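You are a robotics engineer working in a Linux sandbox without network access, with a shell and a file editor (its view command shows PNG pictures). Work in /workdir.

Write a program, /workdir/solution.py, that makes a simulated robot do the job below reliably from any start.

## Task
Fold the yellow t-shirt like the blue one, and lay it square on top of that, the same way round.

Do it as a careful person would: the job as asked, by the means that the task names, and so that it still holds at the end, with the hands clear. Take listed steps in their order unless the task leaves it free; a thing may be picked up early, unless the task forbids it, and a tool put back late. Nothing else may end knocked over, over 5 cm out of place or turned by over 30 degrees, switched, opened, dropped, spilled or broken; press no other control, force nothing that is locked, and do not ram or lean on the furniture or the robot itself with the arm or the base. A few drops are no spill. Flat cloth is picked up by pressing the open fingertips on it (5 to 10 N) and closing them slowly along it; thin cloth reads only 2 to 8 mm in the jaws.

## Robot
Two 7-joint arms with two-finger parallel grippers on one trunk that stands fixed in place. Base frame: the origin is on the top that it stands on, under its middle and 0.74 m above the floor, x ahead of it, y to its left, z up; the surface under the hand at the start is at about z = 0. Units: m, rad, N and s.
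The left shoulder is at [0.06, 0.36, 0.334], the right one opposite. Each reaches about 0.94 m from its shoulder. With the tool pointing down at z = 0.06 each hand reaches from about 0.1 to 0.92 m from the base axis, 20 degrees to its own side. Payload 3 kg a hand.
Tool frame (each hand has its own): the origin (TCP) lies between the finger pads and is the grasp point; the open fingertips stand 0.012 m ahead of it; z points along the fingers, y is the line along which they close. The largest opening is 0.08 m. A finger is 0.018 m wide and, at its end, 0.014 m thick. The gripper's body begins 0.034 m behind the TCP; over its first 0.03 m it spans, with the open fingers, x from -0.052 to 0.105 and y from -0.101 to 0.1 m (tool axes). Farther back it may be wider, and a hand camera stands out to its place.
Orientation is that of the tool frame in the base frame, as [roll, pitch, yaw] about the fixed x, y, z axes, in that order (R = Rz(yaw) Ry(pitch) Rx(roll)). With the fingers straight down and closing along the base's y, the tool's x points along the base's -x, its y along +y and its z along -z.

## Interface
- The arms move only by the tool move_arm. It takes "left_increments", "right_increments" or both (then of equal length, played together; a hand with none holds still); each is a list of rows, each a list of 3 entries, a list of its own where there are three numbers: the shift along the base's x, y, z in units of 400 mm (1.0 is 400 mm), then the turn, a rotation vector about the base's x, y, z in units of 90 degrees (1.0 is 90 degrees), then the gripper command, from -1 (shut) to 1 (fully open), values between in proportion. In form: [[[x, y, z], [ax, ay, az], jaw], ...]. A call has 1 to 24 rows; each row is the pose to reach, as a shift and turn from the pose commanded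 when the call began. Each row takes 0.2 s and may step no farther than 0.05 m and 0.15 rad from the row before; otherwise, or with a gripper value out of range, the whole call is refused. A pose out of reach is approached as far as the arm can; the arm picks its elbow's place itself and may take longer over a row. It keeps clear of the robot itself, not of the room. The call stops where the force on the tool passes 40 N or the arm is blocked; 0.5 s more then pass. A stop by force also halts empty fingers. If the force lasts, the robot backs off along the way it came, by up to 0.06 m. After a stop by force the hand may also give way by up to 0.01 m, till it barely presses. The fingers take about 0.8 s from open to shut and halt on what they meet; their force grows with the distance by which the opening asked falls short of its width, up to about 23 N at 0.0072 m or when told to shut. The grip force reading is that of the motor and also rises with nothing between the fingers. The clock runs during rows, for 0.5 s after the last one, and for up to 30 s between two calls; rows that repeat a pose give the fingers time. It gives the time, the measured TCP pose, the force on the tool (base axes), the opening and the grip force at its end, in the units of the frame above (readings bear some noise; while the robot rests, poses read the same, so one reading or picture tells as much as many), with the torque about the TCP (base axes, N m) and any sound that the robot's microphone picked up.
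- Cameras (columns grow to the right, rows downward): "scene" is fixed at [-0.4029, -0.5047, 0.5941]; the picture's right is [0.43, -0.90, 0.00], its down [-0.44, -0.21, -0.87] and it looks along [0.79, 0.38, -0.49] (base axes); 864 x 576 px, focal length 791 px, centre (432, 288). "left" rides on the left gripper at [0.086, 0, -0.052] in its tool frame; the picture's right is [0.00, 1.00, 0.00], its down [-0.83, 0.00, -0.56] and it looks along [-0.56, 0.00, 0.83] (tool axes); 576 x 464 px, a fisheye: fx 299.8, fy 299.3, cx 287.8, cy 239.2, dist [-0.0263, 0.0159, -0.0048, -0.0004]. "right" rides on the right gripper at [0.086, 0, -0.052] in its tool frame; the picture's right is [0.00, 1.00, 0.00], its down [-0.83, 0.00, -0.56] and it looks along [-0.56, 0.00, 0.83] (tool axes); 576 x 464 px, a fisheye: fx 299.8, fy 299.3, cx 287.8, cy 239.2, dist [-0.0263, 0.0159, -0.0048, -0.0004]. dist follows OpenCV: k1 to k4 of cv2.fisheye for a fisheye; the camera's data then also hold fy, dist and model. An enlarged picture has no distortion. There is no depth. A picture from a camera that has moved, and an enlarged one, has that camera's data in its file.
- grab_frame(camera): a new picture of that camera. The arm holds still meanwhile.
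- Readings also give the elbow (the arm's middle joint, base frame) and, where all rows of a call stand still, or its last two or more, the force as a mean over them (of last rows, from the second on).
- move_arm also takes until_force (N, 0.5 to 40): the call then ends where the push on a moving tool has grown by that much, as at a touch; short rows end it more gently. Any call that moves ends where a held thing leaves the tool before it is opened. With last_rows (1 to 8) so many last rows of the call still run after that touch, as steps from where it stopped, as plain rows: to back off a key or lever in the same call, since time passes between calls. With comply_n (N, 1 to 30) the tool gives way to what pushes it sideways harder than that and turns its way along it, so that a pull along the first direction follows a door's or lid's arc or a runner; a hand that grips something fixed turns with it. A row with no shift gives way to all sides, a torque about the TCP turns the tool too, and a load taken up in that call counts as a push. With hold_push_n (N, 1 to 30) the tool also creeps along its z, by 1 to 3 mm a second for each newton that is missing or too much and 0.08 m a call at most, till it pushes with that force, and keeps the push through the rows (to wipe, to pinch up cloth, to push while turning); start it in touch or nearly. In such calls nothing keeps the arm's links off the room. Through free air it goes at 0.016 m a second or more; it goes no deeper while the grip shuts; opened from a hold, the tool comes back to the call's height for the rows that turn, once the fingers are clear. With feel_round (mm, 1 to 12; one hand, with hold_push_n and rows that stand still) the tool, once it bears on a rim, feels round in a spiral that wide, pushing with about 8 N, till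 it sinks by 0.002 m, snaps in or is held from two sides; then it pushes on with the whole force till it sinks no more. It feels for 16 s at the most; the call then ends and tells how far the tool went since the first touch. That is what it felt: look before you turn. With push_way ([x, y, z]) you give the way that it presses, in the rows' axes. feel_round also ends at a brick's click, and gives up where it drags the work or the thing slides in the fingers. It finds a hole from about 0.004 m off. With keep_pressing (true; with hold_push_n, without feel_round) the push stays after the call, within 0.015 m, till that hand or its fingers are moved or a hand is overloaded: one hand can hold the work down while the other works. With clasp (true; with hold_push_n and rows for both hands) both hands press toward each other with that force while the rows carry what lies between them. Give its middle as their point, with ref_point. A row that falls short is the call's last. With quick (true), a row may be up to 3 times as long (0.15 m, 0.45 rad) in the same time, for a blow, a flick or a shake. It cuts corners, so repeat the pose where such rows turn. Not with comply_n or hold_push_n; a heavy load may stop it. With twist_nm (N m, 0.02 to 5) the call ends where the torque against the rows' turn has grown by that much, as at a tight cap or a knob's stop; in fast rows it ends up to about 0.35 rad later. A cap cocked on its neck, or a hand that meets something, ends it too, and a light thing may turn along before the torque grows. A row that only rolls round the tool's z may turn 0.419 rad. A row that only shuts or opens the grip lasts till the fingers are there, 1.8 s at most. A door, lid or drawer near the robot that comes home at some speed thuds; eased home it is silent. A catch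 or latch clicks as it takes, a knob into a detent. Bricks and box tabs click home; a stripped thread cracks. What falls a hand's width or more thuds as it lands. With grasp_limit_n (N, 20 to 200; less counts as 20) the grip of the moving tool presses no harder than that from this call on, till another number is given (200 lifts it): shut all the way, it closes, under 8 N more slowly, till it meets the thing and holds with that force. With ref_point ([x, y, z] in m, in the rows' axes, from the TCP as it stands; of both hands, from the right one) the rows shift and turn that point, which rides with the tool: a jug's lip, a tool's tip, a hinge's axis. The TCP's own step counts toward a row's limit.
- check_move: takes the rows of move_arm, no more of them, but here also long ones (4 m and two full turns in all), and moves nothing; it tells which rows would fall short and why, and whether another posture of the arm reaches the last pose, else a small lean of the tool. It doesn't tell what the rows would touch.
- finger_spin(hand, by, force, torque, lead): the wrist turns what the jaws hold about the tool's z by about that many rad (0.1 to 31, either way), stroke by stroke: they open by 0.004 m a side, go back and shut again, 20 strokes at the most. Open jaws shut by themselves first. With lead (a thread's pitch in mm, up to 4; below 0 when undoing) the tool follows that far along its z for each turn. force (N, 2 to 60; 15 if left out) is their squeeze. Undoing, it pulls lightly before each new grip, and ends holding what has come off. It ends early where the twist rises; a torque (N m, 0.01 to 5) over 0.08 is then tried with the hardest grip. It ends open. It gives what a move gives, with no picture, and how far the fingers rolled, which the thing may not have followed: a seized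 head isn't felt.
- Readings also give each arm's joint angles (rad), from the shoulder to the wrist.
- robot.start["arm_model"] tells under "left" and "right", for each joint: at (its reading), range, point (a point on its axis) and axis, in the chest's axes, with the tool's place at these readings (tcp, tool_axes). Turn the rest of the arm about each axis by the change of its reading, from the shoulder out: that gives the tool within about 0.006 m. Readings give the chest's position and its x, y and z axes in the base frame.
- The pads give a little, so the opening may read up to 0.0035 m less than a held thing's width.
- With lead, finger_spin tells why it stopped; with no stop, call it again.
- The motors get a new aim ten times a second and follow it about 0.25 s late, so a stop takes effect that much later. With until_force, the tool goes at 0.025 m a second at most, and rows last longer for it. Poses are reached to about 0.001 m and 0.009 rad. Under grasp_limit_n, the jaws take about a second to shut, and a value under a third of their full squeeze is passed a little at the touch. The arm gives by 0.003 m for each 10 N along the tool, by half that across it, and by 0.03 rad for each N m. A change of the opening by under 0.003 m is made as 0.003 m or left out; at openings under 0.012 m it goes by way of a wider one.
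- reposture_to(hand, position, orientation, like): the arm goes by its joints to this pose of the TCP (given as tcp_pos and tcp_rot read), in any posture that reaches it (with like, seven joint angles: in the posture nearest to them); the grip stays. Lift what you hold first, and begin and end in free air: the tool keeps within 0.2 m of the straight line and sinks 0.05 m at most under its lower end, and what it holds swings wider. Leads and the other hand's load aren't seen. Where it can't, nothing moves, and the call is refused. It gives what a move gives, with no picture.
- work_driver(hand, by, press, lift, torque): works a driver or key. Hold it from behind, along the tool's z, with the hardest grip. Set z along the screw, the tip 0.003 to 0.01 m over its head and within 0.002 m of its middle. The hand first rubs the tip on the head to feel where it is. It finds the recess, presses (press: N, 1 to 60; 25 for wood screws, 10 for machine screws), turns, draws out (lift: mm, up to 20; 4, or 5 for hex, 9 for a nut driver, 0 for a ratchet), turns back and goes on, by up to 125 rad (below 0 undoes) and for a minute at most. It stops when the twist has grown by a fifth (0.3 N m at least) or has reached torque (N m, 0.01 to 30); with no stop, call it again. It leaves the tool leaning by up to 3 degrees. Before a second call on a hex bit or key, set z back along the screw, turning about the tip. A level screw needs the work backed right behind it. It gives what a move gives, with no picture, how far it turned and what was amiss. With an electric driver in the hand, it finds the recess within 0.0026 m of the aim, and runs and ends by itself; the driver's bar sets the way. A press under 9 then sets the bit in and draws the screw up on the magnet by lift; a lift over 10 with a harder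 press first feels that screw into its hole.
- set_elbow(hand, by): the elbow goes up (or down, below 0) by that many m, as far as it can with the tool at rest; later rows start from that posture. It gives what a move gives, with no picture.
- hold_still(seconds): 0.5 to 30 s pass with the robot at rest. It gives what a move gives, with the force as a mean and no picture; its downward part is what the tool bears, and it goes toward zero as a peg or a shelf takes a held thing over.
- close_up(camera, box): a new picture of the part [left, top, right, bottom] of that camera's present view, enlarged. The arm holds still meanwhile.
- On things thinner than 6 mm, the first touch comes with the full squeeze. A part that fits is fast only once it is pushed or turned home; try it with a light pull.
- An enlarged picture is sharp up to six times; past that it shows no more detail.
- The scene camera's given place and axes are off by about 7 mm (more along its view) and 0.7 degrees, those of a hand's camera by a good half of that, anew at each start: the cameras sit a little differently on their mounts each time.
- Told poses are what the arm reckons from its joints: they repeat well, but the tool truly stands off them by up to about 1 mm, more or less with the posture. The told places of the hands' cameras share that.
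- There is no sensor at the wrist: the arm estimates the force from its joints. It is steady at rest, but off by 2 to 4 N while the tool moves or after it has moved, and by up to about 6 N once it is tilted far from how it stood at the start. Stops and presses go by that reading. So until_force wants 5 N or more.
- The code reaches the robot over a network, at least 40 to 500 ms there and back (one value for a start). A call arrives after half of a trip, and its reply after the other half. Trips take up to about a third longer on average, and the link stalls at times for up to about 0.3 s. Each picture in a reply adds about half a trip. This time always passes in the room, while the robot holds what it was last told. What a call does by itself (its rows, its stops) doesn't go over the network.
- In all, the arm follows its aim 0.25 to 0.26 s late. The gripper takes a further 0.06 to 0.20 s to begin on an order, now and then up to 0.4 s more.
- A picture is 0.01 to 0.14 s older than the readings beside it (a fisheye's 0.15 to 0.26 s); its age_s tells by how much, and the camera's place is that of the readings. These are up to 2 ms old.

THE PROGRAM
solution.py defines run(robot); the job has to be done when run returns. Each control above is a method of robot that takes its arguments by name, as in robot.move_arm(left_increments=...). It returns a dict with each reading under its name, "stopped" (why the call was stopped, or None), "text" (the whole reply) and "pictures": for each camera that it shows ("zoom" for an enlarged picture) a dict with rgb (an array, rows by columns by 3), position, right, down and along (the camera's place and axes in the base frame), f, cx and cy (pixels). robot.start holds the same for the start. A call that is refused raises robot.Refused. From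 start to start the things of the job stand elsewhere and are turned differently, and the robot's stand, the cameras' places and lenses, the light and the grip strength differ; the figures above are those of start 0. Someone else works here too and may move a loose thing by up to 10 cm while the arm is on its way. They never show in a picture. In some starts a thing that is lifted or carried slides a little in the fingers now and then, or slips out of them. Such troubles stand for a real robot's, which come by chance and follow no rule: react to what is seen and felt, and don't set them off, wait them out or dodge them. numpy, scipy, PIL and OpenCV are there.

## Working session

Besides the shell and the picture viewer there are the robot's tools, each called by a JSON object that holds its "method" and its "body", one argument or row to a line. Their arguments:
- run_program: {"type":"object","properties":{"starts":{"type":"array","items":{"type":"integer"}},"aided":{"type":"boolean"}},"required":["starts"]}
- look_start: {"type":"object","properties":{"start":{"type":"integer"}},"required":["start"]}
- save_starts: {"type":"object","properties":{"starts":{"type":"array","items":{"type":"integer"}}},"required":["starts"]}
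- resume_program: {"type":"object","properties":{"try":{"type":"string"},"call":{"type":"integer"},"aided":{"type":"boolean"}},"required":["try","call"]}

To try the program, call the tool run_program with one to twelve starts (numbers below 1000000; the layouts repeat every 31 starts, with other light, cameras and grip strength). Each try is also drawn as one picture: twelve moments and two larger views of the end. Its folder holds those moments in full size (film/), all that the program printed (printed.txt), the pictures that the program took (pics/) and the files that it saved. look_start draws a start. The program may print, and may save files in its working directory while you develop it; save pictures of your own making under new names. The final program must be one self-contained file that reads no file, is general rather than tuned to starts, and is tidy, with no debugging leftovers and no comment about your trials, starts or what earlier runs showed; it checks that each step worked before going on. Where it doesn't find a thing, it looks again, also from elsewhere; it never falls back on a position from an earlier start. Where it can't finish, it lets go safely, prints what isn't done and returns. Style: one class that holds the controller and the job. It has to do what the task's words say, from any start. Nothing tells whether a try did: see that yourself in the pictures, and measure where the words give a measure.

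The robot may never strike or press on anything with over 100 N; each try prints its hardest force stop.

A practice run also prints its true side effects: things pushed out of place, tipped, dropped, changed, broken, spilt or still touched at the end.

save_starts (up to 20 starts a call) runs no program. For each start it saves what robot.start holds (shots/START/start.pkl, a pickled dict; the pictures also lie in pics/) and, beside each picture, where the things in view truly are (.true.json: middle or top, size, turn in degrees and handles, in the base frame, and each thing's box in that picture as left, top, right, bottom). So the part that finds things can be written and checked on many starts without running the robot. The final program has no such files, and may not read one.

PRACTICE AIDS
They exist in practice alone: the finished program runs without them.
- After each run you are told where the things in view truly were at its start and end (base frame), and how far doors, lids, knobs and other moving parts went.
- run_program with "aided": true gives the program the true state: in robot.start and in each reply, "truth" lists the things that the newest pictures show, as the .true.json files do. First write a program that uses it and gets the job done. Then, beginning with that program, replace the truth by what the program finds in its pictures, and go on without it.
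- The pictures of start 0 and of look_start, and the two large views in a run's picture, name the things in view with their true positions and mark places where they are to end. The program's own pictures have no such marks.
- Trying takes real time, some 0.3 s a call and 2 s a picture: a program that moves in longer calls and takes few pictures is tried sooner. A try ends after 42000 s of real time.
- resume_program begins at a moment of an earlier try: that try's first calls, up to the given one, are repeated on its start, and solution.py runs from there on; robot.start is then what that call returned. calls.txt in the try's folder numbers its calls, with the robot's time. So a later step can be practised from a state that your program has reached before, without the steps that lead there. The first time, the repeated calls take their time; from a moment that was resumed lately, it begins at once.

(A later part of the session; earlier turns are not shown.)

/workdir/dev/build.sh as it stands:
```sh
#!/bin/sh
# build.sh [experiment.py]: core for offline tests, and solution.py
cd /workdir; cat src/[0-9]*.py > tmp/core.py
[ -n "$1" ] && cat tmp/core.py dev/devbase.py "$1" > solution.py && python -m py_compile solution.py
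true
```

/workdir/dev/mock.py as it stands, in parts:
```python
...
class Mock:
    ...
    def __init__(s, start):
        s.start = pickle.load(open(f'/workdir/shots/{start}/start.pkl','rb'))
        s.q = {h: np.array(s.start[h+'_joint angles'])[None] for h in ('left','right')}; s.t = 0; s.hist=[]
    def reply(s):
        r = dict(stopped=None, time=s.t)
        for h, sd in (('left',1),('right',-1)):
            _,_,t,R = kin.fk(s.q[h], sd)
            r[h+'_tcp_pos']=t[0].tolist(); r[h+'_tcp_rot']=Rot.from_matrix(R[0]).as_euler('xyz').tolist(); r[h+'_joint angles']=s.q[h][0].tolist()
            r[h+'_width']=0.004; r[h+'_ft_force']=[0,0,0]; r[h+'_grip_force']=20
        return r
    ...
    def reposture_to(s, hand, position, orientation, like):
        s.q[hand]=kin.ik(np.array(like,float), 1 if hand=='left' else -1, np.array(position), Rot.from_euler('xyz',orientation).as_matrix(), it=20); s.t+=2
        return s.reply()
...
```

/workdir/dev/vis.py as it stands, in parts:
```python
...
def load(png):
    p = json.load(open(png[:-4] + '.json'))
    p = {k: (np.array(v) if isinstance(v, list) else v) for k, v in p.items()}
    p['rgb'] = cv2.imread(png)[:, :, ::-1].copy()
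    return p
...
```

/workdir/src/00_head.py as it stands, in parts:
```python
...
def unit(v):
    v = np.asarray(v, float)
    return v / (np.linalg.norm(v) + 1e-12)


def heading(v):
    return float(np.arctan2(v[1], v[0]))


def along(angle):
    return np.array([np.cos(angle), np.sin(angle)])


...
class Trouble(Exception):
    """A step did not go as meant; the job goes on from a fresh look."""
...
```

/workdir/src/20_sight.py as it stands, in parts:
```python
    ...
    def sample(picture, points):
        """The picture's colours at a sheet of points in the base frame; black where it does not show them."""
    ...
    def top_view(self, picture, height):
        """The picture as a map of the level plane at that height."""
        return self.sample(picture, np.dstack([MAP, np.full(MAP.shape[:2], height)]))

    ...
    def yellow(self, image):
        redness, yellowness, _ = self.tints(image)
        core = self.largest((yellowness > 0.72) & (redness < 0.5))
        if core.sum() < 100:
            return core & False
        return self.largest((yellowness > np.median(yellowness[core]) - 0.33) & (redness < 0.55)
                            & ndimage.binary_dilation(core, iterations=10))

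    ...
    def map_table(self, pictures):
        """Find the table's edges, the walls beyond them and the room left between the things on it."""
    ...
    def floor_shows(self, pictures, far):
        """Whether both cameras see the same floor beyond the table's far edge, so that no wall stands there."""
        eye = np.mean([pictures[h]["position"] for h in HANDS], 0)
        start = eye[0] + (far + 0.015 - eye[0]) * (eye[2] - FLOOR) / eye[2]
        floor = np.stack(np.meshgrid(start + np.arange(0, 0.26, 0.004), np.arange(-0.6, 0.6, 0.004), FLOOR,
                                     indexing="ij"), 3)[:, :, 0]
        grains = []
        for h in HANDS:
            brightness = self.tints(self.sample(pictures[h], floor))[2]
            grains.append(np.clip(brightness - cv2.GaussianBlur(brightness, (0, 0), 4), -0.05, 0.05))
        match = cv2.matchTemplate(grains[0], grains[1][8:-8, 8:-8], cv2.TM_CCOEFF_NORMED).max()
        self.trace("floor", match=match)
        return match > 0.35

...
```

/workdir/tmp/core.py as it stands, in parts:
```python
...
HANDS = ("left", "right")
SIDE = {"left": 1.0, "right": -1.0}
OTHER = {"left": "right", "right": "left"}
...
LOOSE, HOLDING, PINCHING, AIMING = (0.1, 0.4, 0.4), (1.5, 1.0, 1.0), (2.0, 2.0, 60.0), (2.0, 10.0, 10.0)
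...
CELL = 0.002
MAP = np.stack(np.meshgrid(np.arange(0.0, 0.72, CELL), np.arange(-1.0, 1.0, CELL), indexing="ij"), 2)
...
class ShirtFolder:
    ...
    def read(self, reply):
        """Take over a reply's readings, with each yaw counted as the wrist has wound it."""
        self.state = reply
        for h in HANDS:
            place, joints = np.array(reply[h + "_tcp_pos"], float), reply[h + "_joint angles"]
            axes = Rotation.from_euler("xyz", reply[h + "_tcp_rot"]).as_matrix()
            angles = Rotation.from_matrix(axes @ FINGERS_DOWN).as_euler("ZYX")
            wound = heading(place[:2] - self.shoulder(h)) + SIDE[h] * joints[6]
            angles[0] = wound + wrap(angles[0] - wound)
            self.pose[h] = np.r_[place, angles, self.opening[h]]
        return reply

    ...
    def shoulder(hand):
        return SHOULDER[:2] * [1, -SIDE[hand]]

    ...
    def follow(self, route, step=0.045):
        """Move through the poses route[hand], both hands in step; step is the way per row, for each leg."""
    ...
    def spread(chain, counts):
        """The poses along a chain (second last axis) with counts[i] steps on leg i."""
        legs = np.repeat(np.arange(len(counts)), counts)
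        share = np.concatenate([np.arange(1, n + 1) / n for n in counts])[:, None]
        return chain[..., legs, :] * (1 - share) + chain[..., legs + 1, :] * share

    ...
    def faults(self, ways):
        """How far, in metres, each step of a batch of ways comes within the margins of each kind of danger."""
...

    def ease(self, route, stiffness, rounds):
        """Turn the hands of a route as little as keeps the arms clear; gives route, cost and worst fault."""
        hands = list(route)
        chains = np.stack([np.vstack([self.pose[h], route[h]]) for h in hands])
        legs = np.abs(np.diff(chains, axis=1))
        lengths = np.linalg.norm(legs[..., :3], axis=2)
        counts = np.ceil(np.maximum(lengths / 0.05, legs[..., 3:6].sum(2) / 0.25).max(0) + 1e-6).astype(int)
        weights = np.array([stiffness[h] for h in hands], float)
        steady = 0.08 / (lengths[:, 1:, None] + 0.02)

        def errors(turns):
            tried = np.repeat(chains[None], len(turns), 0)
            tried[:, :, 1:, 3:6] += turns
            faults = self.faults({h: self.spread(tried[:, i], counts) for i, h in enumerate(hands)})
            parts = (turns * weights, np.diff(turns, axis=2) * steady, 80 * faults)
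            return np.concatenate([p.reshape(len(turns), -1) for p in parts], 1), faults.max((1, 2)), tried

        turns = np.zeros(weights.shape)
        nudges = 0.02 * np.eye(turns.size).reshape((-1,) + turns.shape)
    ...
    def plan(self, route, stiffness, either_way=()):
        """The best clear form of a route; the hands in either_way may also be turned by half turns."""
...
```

View /workdir/tmp/a.png

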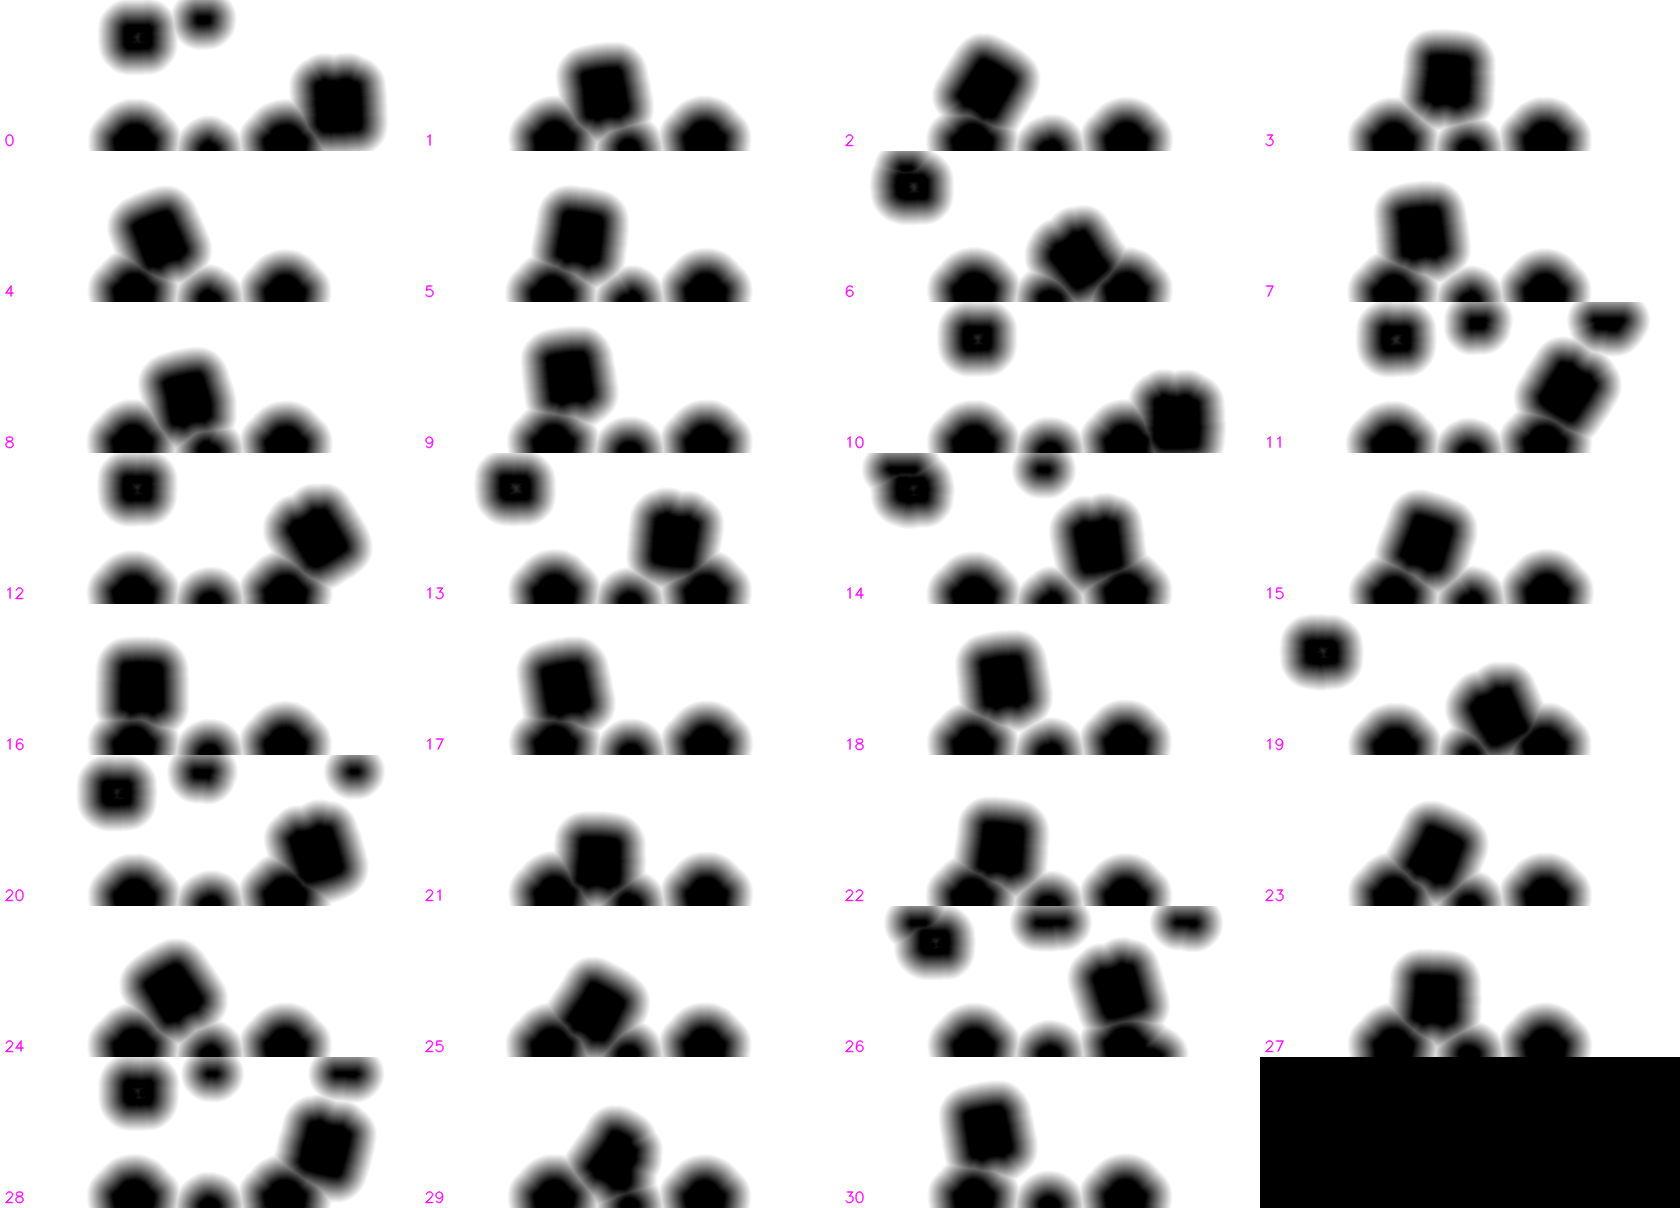

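```bash
cd /workdir; sed -i 's/return match > 0.35/return match > 0.22/' src/20_sight.py
cat > src/30_cloth.py <<'E'

    # ------------------------------------------------------------ hands at work

    def at(self, hand, place, height, yaw=None, tilt=0.0, opening=None):
        """A pose for a hand; yaw and opening stay as they are unless given."""
        now = self.pose[hand]
        return np.array([*place[:2], height, now[3] if yaw is None else yaw, tilt, 0.0,
                         now[6] if opening is None else opening])

    def go(self, route, stiffness, step=0.045, either_way=()):
        """Plan and follow a route whose poses have the same stiffness for both hands."""
        self.follow(self.plan(route, {h: stiffness for h in route}, either_way), step)

    def perch(self, hand, over=None):
        """The pose from which a hand's camera looks straight down, by default at its own half of the table."""
        place = (0.38, 0.34 * SIDE[hand]) if over is None else (np.clip(over[0] + 0.04, 0.36, 0.42), over[1])
        return self.at(hand, place, 0.5, yaw=0.0, tilt=0.55, opening=0.08)

    def park(self, over=None):
        """Raise both hands to look down, one of them over a place if given, and undo any drift of the elbows."""
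        route = {}
        for h in HANDS:
            goal = self.perch(h, over if over is not None and h == self.near else None)
            if over is not None and h != self.near:
                goal[1] = SIDE[h] * max(0.34, SIDE[h] * over[1] + 0.42)
            clear = self.pose[h].copy()
            clear[2] = max(clear[2], 0.16)
            route[h] = [clear, goal]
        self.go(route, [LOOSE, AIMING])
        for h in HANDS:
            joints = self.state[h + "_joint angles"]
            if abs(joints[2]) > 0.55:
                like = [heading(self.pose[h][:2] - self.shoulder(h)) * -SIDE[h], -0.4, 0, 2.0, 0, 2.0, 0]
                try:
                    self.read(self.robot.reposture_to(hand=h, position=self.state[h + "_tcp_pos"],
                                                      orientation=self.state[h + "_tcp_rot"], like=like))
                except self.robot.Refused:
                    pass

    def pinch(self, poses, push=7.0):
        """From just over the cloth, press the open fingertips on it and close them slowly along it."""
        wait = int(np.ceil((max(pose[2] for pose in poses.values()) - 0.012) / 0.0035)) + 1
        rows = {h: np.tile(self.pose[h], (wait + 3, 1)) for h in poses}
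        for h in poses:
            rows[h][wait:, 6] *= (0.62, 0.3, 0.0)
        bias = np.mean([self.state[h + "_ft_force"][2] for h in poses])
        self.send(rows, hold_push_n=float(np.clip(push + bias, 4.0, 12.0)))
        self.trace("pinched")
        return all(self.holds(h) for h in poses)

    def holds(self, hand):
        return self.opening[hand] == 0 and self.state[hand + "_width"] > 0.0008

    def release(self, hands, opening=0.04):
        self.send({h: np.r_[self.pose[h][:6], opening][None] for h in hands})
E
cat > dev/devbase.py <<'E'


import os, time, pickle


class Dev(ShirtFolder):
    def __init__(self, robot):
        self.t0 = time.time()
        self.S = int(os.getcwd().split('start')[-1].split('_')[0]) if 'start' in os.getcwd() else 0
        self.tee = None
        self.nshot = 0
        super().__init__(robot)
        for h in HANDS:
            if robot.start[h + '_width'] < 0.02:
                self.opening[h] = 0.0
        self.read(robot.start)

    def trace(self, *words, **things):
        np.set_printoptions(precision=3, suppress=True, linewidth=250)
        s = self.state
        if words and words[0] in ('pinched', 'state'):
            words += tuple(f"{h[0]}:{self.pose[h][:6]} F{s[h+'_ft_force']} w={s[h+'_width']} q={np.round(s[h+'_joint angles'],1).tolist()}" for h in HANDS)
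        with open('log.txt', 'a') as f:
            print(f"{s['time']:6.1f} {time.time()-self.t0:5.0f}", *words, *(f"{k}={np.round(v,3) if isinstance(v,(float,np.floating,np.ndarray)) else v}" for k, v in things.items()), file=f)

    def photo(self, hand):
        r = self.robot.grab_frame(camera=hand)
        self.state = dict(self.state, time=r.get('time', self.state['time']))
        for t in r.get('truth', []):
            if 'yellow' in t['name']:
                self.tee = t
                self.trace(f'<{hand}>', t.get('own_corners'), 'neck', t.get('neck'), 'open', t.get('lies_open'), 'top', t['top_z'], {k: v for k, v in t.items() if k not in ('name', 'centre', 'corners', 'top_z', 'own_corners', 'lies_open', 'neck', 'box')} or '')
        return r['pictures'][hand]

    def send(self, rows, **options):
        r = super().send(rows, **options)
        if r['stopped']:
            self.trace('STOP', r['stopped'][:140])
        return r

    def shot(self, tag, view, pts=(), lines=()):
        im = np.ascontiguousarray(view[::-1, ::-1])
        px = lambda p: (int(round((MAP[0, -1, 1] - p[1]) / CELL)), int(round((MAP[-1, 0, 0] - p[0]) / CELL)))
        for x in np.arange(0.1, 0.71, 0.1):
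            for y in np.arange(-0.9, 0.91, 0.1):
                cv2.circle(im, px((x, y)), 1 if abs(y) > .01 else 2, (255, 255, 255), -1)
        for i, p in enumerate(pts):
            cv2.circle(im, px(p), 3, [(255, 0, 0), (0, 255, 0), (0, 0, 255), (255, 0, 255), (0, 255, 255)][i % 5], -1)
        for l in lines:
            cv2.polylines(im, [np.array([px(p) for p in l])], True, (0, 255, 255), 1)
        c = px((0, getattr(self, 'shot_y', -0.35)))[0]
        self.nshot += 1
        cv2.imwrite(f'v{self.nshot:02d}_{tag}.png', im[40:-10, max(c - 210, 0):c + 210, ::-1])
E
cat > dev/e6.py <<'E'


class X(Dev):
    def tip_of(self, mask, way):
        pts = MAP[mask]
        tip = pts[np.argmax(pts @ way)]
        out = unit(tip - pts[np.linalg.norm(pts - tip, axis=1) < 0.05].mean(0))
        return tip, out

    def hang_length(self, hand):
        pic = self.photo(OTHER[hand])
        top = self.pose[hand][:3]
        side = np.r_[along(heading(top[:2] - pic['position'][:2]) + np.pi / 2), 0]
        drop, aside = np.meshgrid(np.arange(0, top[2] + 0.03, CELL), np.arange(-0.2, 0.2, CELL), indexing='ij')
        im = self.sample(pic, top + aside[..., None] * side - drop[..., None] * [0, 0, 1])
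        self.nshot += 1
        cv2.imwrite(f'v{self.nshot:02d}_hang.png', im[:, :, ::-1])
        m = self.yellow(im)
        return drop[m].max() if m.any() else 0.0

    def take(self, grips, after, stiff, gap=0.04, low=0.022):
        route = {h: [self.at(h, p, 0.12, yaw, opening=gap), self.at(h, p, low, yaw, opening=gap)] + [self.at(h, q[:2], q[2], yaw + q[3], opening=0.0) for q in after[h]] for h, (p, yaw) in grips.items()}
        route = self.plan(route, {h: [LOOSE, PINCHING] + stiff for h in route}, list(route))
        self.follow({h: r[:2] for h, r in route.items()})
        if not self.pinch({h: r[1] for h, r in route.items()}):
            raise Trouble('missed')
        return {h: r[2:] for h, r in route.items()}

    def top(self, tag, over=(0.33, -0.36), pts=()):
        self.park(over)
        view = self.top_view(self.photo(self.near), 0.005)
        self.shot(tag, view, [c[:2] for c in self.tee['own_corners']] + [self.tee['neck'][:2]])
        return view, self.yellow(view)

    def lay(self, grips, ends, drop, start):
        """ends[hand] = xy where the hand ends"""
        line = heading(np.array(ends['left']) - ends['right']) - heading(grips['left'][0] - grips['right'][0])
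        after = {}
        for h, (p, yaw) in grips.items():
            e = np.array(ends[h]); s = e + [start, 0]
            after[h] = [(*(0.7 * p + 0.3 * s), 0.15, .3 * line), (*s, drop, line), (*(e + [0.02, 0]), 0.04, line), (*e, 0.018, line)]
        rest = self.take(grips, after, [HOLDING] * 4)
        self.follow({h: r[:2] for h, r in rest.items()})
        self.trace('state'); self.photo('scene')
        self.follow({h: r[2:] for h, r in rest.items()}, 0.035)
        self.trace('state')
        self.release(HANDS)

    def job(self):
        self.near = 'right'
        self.park()
        pics = {h: self.photo(h) for h in HANDS}
        self.map_table(pics)
        self.trace('table', self.table, self.walls)
        view = self.top_view(pics['right'], 0.015)
        mask = self.yellow(view)
        tip, out = self.tip_of(mask, along({16: 0, 17: -1.5, 30: 0.8, 9: -0.8, 18: 1.5, 5: 0.3}.get(self.S, 0)))
        self.shot('heap', view, [tip])
        p = tip - 0.02 * out
        hand = 'right' if np.linalg.norm(p - self.shoulder('right')) > 0.36 else 'left'
        self.take({hand: (p, heading(out))}, {hand: []}, [], 0.05, 0.035)
        T = np.array([0.40, -0.2])
        for k in range(4):
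            other = OTHER[hand]; s = SIDE[hand]
            watch = self.at(other, T + [0, -s * 0.3], 0.42, s * np.pi / 2, tilt=-0.15, opening=0.08)
            up = self.pose[other].copy(); up[2] = max(up[2], 0.3); up[1] = -s * max(-s * up[1], -s * watch[1])
            self.go({hand: [self.at(hand, self.pose[hand], 0.25), self.at(hand, T, 0.58, -s * 1.2 if abs(self.pose[hand][3] + s * 1.2) < 2 else None)], other: [up, watch]}, [LOOSE, (1., 1., 1.)])
            length = self.hang_length(hand)
            self.trace('state', length=length)
            z = max(length - 0.19, 0.06)
            self.go({hand: [self.at(hand, T + [0, -s * 0.02], min(length + 0.03, 0.58)), self.at(hand, T + [0.02, s * 0.23], z)],
                     other: [self.at(other, T + [0, -s * 0.25], 0.35, tilt=0.1), self.at(other, T + [0, -s * 0.07], 0.24, tilt=0.3)]}, [LOOSE, (1., 1., 1.)], 0.035)
            view = self.top_view(self.photo(other), 0.004)
            mask = self.yellow(view) & (np.linalg.norm(MAP - T, axis=2) < 0.2)
            tip, out = self.tip_of(mask, np.array([0, -s]))
            self.shot('tip', view, [tip, tip - 0.02 * out])
            self.take({other: (tip - 0.02 * out, heading(out))}, {other: []}, [], 0.04)
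            if length > 0.45 and k > 0:
                break
            self.release([hand], 0.06)
            hand = other
        d = length - 0.07
        self.go({hand: [self.at(hand, self.pose[hand], 0.3), self.at(hand, (0.44, -0.3 + s * d / 2), 0.36)], other: [self.at(other, self.pose[other], 0.15), self.at(other, (0.44, -0.3 - s * d / 2), 0.36)]}, [LOOSE, HOLDING])
        self.send({'left': np.array([self.pose['left'] + [0, 0.02 * i, 0, 0, 0, 0, 0] for i in range(1, 7)])}, until_force=5)
        self.trace('state', span=np.linalg.norm(self.pose['left'][:3] - self.pose['right'][:3]))
        self.photo('scene')
        d = np.linalg.norm(self.pose['left'][:3] - self.pose['right'][:3]) - 0.025
        mid = -0.33
        self.go({h: [self.at(h, (x + 0.04 * (h == 'right') * (z < .1), mid + SIDE[h] * d / 2), z) for x, z in ((0.46, 0.35), (0.33, 0.15), (0.24, 0.03))] for h in HANDS}, [HOLDING] * 3, 0.035)
        self.release(HANDS)
        view, mask = self.top('diag')
        # the sleeve that hung lowest and the hem corner on its side
        cs = np.array(self.tee['own_corners'])[:, :2]; neck = np.array(self.tee['neck'][:2])
        def inside(p, m=0.012):
            d = ndimage.distance_transform_edt(mask) * CELL
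            pts = MAP[d > m]; return pts[np.argmin(np.linalg.norm(pts - p, axis=1))]
        for k in range(3):
            i = 2 if cs[2, 0] > cs[3, 0] else 3
            hem, hem2, tipB = cs[3 - i], cs[i - 2], cs[i]
            if k == 0:
                a = inside(neck + 0.6 * (tipB - neck)); b = inside(hem); span = 0.38
            else:
                w = unit(hem - hem2)
                a = inside(neck + 0.095 * unit(cs[i] - cs[5 - i])); b = inside(hem - 0.045 * w); span = np.linalg.norm(a - b)
            self.shot('grips', view, [a, b])
            l, r = (a, b) if a[1] > b[1] else (b, a)
            yaw = heading(l - r)
            yl, yr = (yaw, yaw) if k else (heading(l - MAP[mask].mean(0)), heading(r - MAP[mask].mean(0)))
            R = np.array([0.24, -0.63])
            self.lay({'left': (l, yl), 'right': (r, yr)}, {'right': R, 'left': R + span * along(np.pi / 2 + 0.12)}, 0.34, 0.32)
            view, mask = self.top('side')
            cs = np.array(self.tee['own_corners'])[:, :2]; neck = np.array(self.tee['neck'][:2])
            self.robot.close_up(camera='right', box=[128, 72, 448, 392])
            if k == 1: break


def run(robot):
    x = X(robot)
    try:
        x.job()
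    except Trouble as e:
        x.trace('state', 'TROUBLE', e)
        print('trouble', e)
E
dev/build.sh dev/e6.py && echo ok
```

```text
ok
```

```bash
cd /workdir; cat >> dev/mock.py <<'E'
    def grab_frame(s, camera):
        import glob, vis
        d = glob.glob(f'/workdir/runs/00[567]_start{s.n}/pics/')[0]
        p = vis.load(d + {'left': '002_left.png', 'right': '003_right.png', 'scene': '000_scene.png'}[camera])
        return dict(pictures={camera: p}, time=s.t, truth=s.truth)
    def close_up(s, camera, box):
        r = s.grab_frame(camera); r['pictures']['zoom'] = r['pictures'][camera]; return r
    truth = [dict(name='yellow', own_corners=[[.25,-.6,0],[.48,-.55,0],[.48,-.2,0],[.1,-.3,0]], neck=[.3,-.18,0], top_z=0.01)]
E
sed -i 's/        s.start = pickle/        s.n = start\n        s.start = pickle/' dev/mock.py
cat > dev/dry.py <<'E'
import sys, os, time; sys.path[:0]=['/workdir/dev','/workdir']
S=int(sys.argv[1]); os.makedirs(f'/workdir/tmp/dry_start{S}',exist_ok=True); os.chdir(f'/workdir/tmp/dry_start{S}')
if os.path.exists('log.txt'): os.remove('log.txt')
import solution as so; from mock import Mock
exec(sys.argv[2] if len(sys.argv)>2 else '')
so.run(Mock(S)); print(open('log.txt').read())
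E
python dev/dry.py 16 "
L=iter([.3,.48,.48]); so.X.hang_length=lambda s,h: next(L)
" | grep -v '<' | cut -c1-260
```

```text
trouble no clear way for the arms
   0.0     0 plan cost=0.04 worst=0.0
   2.9     0 floor match=0.5580000281333923
   2.9     0 table [ 0.51  -0.726  0.67 ] [-0.23   1.    -0.766  0.71 ]
   2.9     0 plan cost=0.056 worst=0.0
   9.7     0 pinched l:[ 0.328 -0.122  0.035 -0.125  0.    -0.   ] F[0, 0, 0] w=0.004 q=[0.7, 0.6, 0.3, 2.2, -0.4, 0.4, 1.2] r:[ 0.38  -0.34   0.499  0.     0.55   0.   ] F[0, 0, 0] w=0.004 q=[-0.0, -0.4, 0.1, 2.0, 0.0, 2.1, 0.0]
   9.7     0 plan cost=0.074 worst=0.0
  14.8     0 state l:[ 0.4   -0.2    0.58  -1.198 -0.1    0.033] F[0, 0, 0] w=0.004 q=[0.7, 0.4, 0.6, 0.9, -0.3, 1.8, -0.1] r:[ 0.4   -0.5    0.42   1.571 -0.15  -0.   ] F[0, 0, 0] w=0.004 q=[0.2, -0.7, -0.6, 2.4, -0.2, 1.4, -1.7] length=0.3
  14.8     0 plan cost=0.054 worst=0.001
  19.1     1 plan cost=1.088 worst=0.005
  24.3     1 pinched l:[ 0.42   0.03   0.11  -1.198 -0.     0.   ] F[0, 0, 0] w=0.004 q=[0.3, 0.3, 0.4, 2.4, -0.2, 0.5, -0.3] r:[ 0.26  -0.222  0.022  1.52   0.392  0.001] F[0, 0, 0] w=0.004 q=[0.3, 0.2, 0.3, 2.9, -0.9, 0.5, -0.0]
  25.2     1 plan cost=0.54 worst=0.003
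  32.4     1 state l:[ 0.4    0.1    0.42  -1.571 -0.15   0.   ] F[0, 0, 0] w=0.004 q=[0.3, -0.5, 0.3, 2.3, 0.3, 1.2, -1.1] r:[ 0.4   -0.2    0.58   1.207  0.054 -0.026] F[0, 0, 0] w=0.004 q=[0.5, -0.5, -0.0, 1.9, -0.1, 1.7, -0.7] length=0.48
  32.4     1 plan cost=0.036 worst=0.0
  35.7     1 plan cost=0.042 worst=0.001
  40.1     1 pinched l:[ 0.28  -0.062  0.022 -1.448  0.019 -0.   ] F[0, 0, 0] w=0.004 q=[0.5, 0.5, 0.5, 2.4, -0.7, 0.4, 0.2] r:[ 0.42  -0.43   0.29   1.207 -0.    -0.   ] F[0, 0, 0] w=0.004 q=[0.3, -0.6, -0.5, 2.7, -0.3, 1.0, -1.2]
  40.1     1 plan cost=0.038 worst=0.0
  44.5     1 state l:[ 0.44   0.025  0.36  -1.447  0.003  0.004] F[0, 0, 0] w=0.004 q=[0.0, -0.2, 0.7, 2.2, 0.1, 1.1, -0.8] r:[ 0.44  -0.505  0.36   1.207  0.    -0.   ] F[0, 0, 0] w=0.004 q=[0.2, -0.5, -0.5, 2.5, -0.3, 1.2, -1.3] span=0.53
  44.5     1 plan cost=0.1 worst=0.0
  49.1     1 plan cost=0.152 worst=0.002
  54.6     2 plan cost=85.262 worst=0.041
  54.6     2 state TROUBLE no clear way for the arms l:[ 0.38  0.34  0.5  -0.    0.55  0.  ] F[0, 0, 0] w=0.004 q=[-0.1, -0.4, 0.1, 2.0, 0.0, 2.1, 0.0] r:[ 0.37  -0.36   0.5    0.009  0.55   0.   ] F[0, 0, 0] w=0.004 q=[-0.1, -0.4, 0.1, 2.0, 0.0, 2.1, -0.1]
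```

```bash
cd /workdir; python - <<'E'
s=open('dev/devbase.py').read()
s=s.replace('''    def shot(self''','''    def ease(self, route, stiffness, rounds):
        r = super().ease(route, stiffness, rounds)
        if r[2] > 0.008 and rounds > 2:
            ch = {h: np.vstack([self.pose[h], p]) for h, p in r[0].items()}
            n = len(next(iter(ch.values()))) - 1
            f = self.faults({h: self.spread(c, np.full(n, 8))[None] for h, c in ch.items()})[0].reshape(n, 8, -1).max(1)
            names = [h[0] + '.' + k for h in HANDS if h in ch for k in 'joint lag wall mast foot table self'.split()] + ['arms']
            self.trace('  faults', [(int(i), names[j], round(float(f[i, j]), 3)) for i, j in zip(*np.nonzero(f > 0.006))], {h: np.round(p[[0, -1], :6], 2).tolist() for h, p in r[0].items()})
        return r

    def shot(self''')
open('dev/devbase.py','w').write(s)
E
dev/build.sh dev/e6.py; python dev/dry.py 16 "
L=iter([.3,.48,.48]); so.X.hang_length=lambda s,h: next(L)
" | grep -v '<' | tail -5 | cut -c1-460
```

```text
  54.6     2   faults [(0, 'l.lag', 0.007), (0, 'r.joint', 0.008), (0, 'arms', 0.022), (1, 'r.joint', 0.023), (1, 'r.lag', 0.013), (1, 'arms', 0.124), (2, 'r.joint', 0.032), (2, 'r.lag', 0.019), (2, 'r.self', 0.006), (2, 'arms', 0.133)] {'left': [[0.31, -0.18, 0.12, -0.16, 0.61, -0.87], [0.19, -0.25, 0.02, -0.03, 0.13, -0.18]], 'right': [[0.27, -0.23, 0.12, 1.34, 0.03, 0.43], [0.24, -0.63, 0.02, 2.64, -0.04, 0.08]]}
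  54.6     2   faults [(0, 'l.lag', 0.029), (0, 'r.joint', 0.018), (0, 'arms', 0.006), (1, 'l.table', 0.01), (1, 'r.joint', 0.025), (1, 'arms', 0.041), (2, 'r.joint', 0.027), (2, 'arms', 0.029), (3, 'r.joint', 0.037), (4, 'r.joint', 0.024)] {'left': [[0.31, -0.18, 0.12, -2.62, -0.49, 0.57], [0.19, -0.25, 0.02, -2.97, 0.01, 0.02]], 'right': [[0.27, -0.23, 0.12, 1.31, 0.04, 0.32], [0.24, -0.63, 0.02, 2.62, -0.11, 0.2]]}
  54.6     2 plan cost=85.262 worst=0.041
  54.6     2 state TROUBLE no clear way for the arms l:[ 0.38  0.34  0.5  -0.    0.55  0.  ] F[0, 0, 0] w=0.004 q=[-0.1, -0.4, 0.1, 2.0, 0.0, 2.1, 0.0] r:[ 0.37  -0.36   0.5    0.009  0.55   0.   ] F[0, 0, 0] w=0.004 q=[-0.1, -0.4, 0.1, 2.0, 0.0, 2.1, -0.1]
```

{"method": "run_program", "body": {
  "starts": [16,17,30,9,18,5],
  "aided": true
}}

```text
start 16: the program ran to its end; ended at 102 s after 34 calls; force stops 0; side effects: none; picture: runs/011_start16/film.png
truly, at the start (base frame, m): yellow t-shirt middle [0.239, -0.121, 0.022], its own corners (two of the hem, then the upper outer ends) [[0.293, -0.107, 0.003], [0.234, -0.126, 0.002], [0.218, -0.054, 0.001], [0.261, -0.242, 0.002]], the middle of its top edge [0.188, -0.147, 0.002], 22% lying open; folded blue t-shirt middle [0.318, 0.323, 0.031], turned 90.0 degrees; folded white t-shirt middle [0.308, 0.321, 0.01], turned 87.0 degrees
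truly, at the end (base frame, m): yellow t-shirt middle [0.359, -0.438, 0.005], its own corners (two of the hem, then the upper outer ends) [[0.43, -0.189, 0.003], [0.178, -0.263, 0.004], [0.278, -0.611, 0.015], [0.454, -0.523, 0.001]], the middle of its top edge [0.417, -0.618, 0.002], 82% lying open; wooden peg middle [-0.066, -0.59, 0.012], turned 93.0 degrees; wooden peg middle [-0.09, -0.59, 0.012], turned -92.0 degrees; peg tin middle [-0.09, -0.59, 0.018], turned 90.0 degrees; wooden peg middle [-0.113, -0.59, 0.012], turned 88.0 degrees
trouble a hand fell short of its way

start 17: the program ran to its end; ended at 115 s after 36 calls; force stops 2, the hardest at 52 N; side effects: none; picture: runs/011_start17/film.png
truly, at the start (base frame, m): yellow t-shirt middle [0.283, -0.086, 0.022], its own corners (two of the hem, then the upper outer ends) [[0.33, -0.056, 0.003], [0.28, -0.092, 0.002], [0.242, -0.029, 0.001], [0.342, -0.194, 0.002]], the middle of its top edge [0.242, -0.127, 0.002], 22% lying open; folded blue t-shirt middle [0.31, 0.314, 0.031], turned 100.0 degrees; folded white t-shirt middle [0.3, 0.302, 0.01], turned 98.0 degrees
truly, at the end (base frame, m): yellow t-shirt middle [0.335, -0.49, 0.003], its own corners (two of the hem, then the upper outer ends) [[0.191, -0.285, 0.008], [0.39, -0.284, 0.002], [0.52, -0.561, -0.063], [0.329, -0.591, 0.012]], the middle of its top edge [0.359, -0.673, 0.002], 73% lying open
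trouble no clear way for the arms

start 30: the program ran to its end; ended at 40 s after 14 calls; force stops 0; side effects: sh tee is still touched; picture: runs/011_start30/film.png
truly, at the start (base frame, m): yellow t-shirt middle [0.255, -0.028, 0.022], its own corners (two of the hem, then the upper outer ends) [[0.31, -0.016, 0.003], [0.25, -0.032, 0.002], [0.237, 0.04, 0.001], [0.274, -0.149, 0.002]], the middle of its top edge [0.203, -0.052, 0.002], 22% lying open; folded blue t-shirt middle [0.35, 0.296, 0.031], turned 100.0 degrees; folded white t-shirt middle [0.339, 0.284, 0.01], turned 98.0 degrees
truly, at the end (base frame, m): yellow t-shirt middle [0.408, -0.221, 0.321], its own corners (two of the hem, then the upper outer ends) [[0.455, -0.26, 0.257], [0.411, -0.142, 0.1], [0.43, -0.293, 0.123], [0.393, -0.184, 0.564]], the middle of its top edge [0.345, -0.207, 0.346], 14% lying open
trouble no clear way for the arms

start 9: the program ran to its end; ended at 93 s after 37 calls; force stops 0; side effects: none; picture: runs/011_start9/film.png
truly, at the start (base frame, m): yellow t-shirt middle [0.228, -0.099, 0.022], its own corners (two of the hem, then the upper outer ends) [[0.277, -0.073, 0.003], [0.224, -0.105, 0.002], [0.192, -0.038, 0.001], [0.277, -0.212, 0.002]], the middle of its top edge [0.184, -0.136, 0.002], 22% lying open; folded blue t-shirt middle [0.356, 0.288, 0.031], turned 97.0 degrees; folded white t-shirt middle [0.344, 0.278, 0.01], turned 95.0 degrees
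truly, at the end (base frame, m): yellow t-shirt middle [0.324, -0.38, 0.007], its own corners (two of the hem, then the upper outer ends) [[0.459, -0.58, 0.002], [0.24, -0.577, 0.004], [0.273, -0.263, 0.005], [0.412, -0.326, 0.001]], the middle of its top edge [0.299, -0.208, 0.002], 71% lying open
trouble no clear way for the arms

start 18: the program ran to its end; ended at 140 s after 46 calls; force stops 1, the hardest at 51 N; side effects: none; picture: runs/011_start18/film.png
truly, at the start (base frame, m): yellow t-shirt middle [0.277, -0.188, 0.022], its own corners (two of the hem, then the upper outer ends) [[0.332, -0.188, 0.003], [0.271, -0.192, 0.002], [0.272, -0.118, 0.001], [0.269, -0.311, 0.002]], the middle of its top edge [0.22, -0.201, 0.002], 22% lying open
truly, at the end (base frame, m): yellow t-shirt middle [0.335, -0.408, 0.007], its own corners (two of the hem, then the upper outer ends) [[0.474, -0.595, 0.002], [0.309, -0.631, 0.008], [0.342, -0.297, 0.006], [0.484, -0.294, 0.001]], the middle of its top edge [0.251, -0.235, 0.002], 71% lying open

start 5: the program ran to its end; ended at 34 s after 14 calls; force stops 0; side effects: sh tee is still touched; picture: runs/011_start5/film.png
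truly, at the start (base frame, m): yellow t-shirt middle [0.292, -0.061, 0.022], its own corners (two of the hem, then the upper outer ends) [[0.336, -0.028, 0.003], [0.289, -0.068, 0.002], [0.246, -0.008, 0.001], [0.36, -0.164, 0.002]], the middle of its top edge [0.255, -0.106, 0.002], 22% lying open; folded blue t-shirt middle [0.314, 0.233, 0.031], turned 82.0 degrees; folded white t-shirt middle [0.304, 0.237, 0.01], turned 79.0 degrees
truly, at the end (base frame, m): yellow t-shirt middle [0.414, -0.217, 0.314], its own corners (two of the hem, then the upper outer ends) [[0.428, -0.253, 0.083], [0.392, -0.307, 0.253], [0.386, -0.179, 0.558], [0.4, -0.218, 0.108]], the middle of its top edge [0.341, -0.269, 0.347], 12% lying open
trouble no clear way for the arms
```

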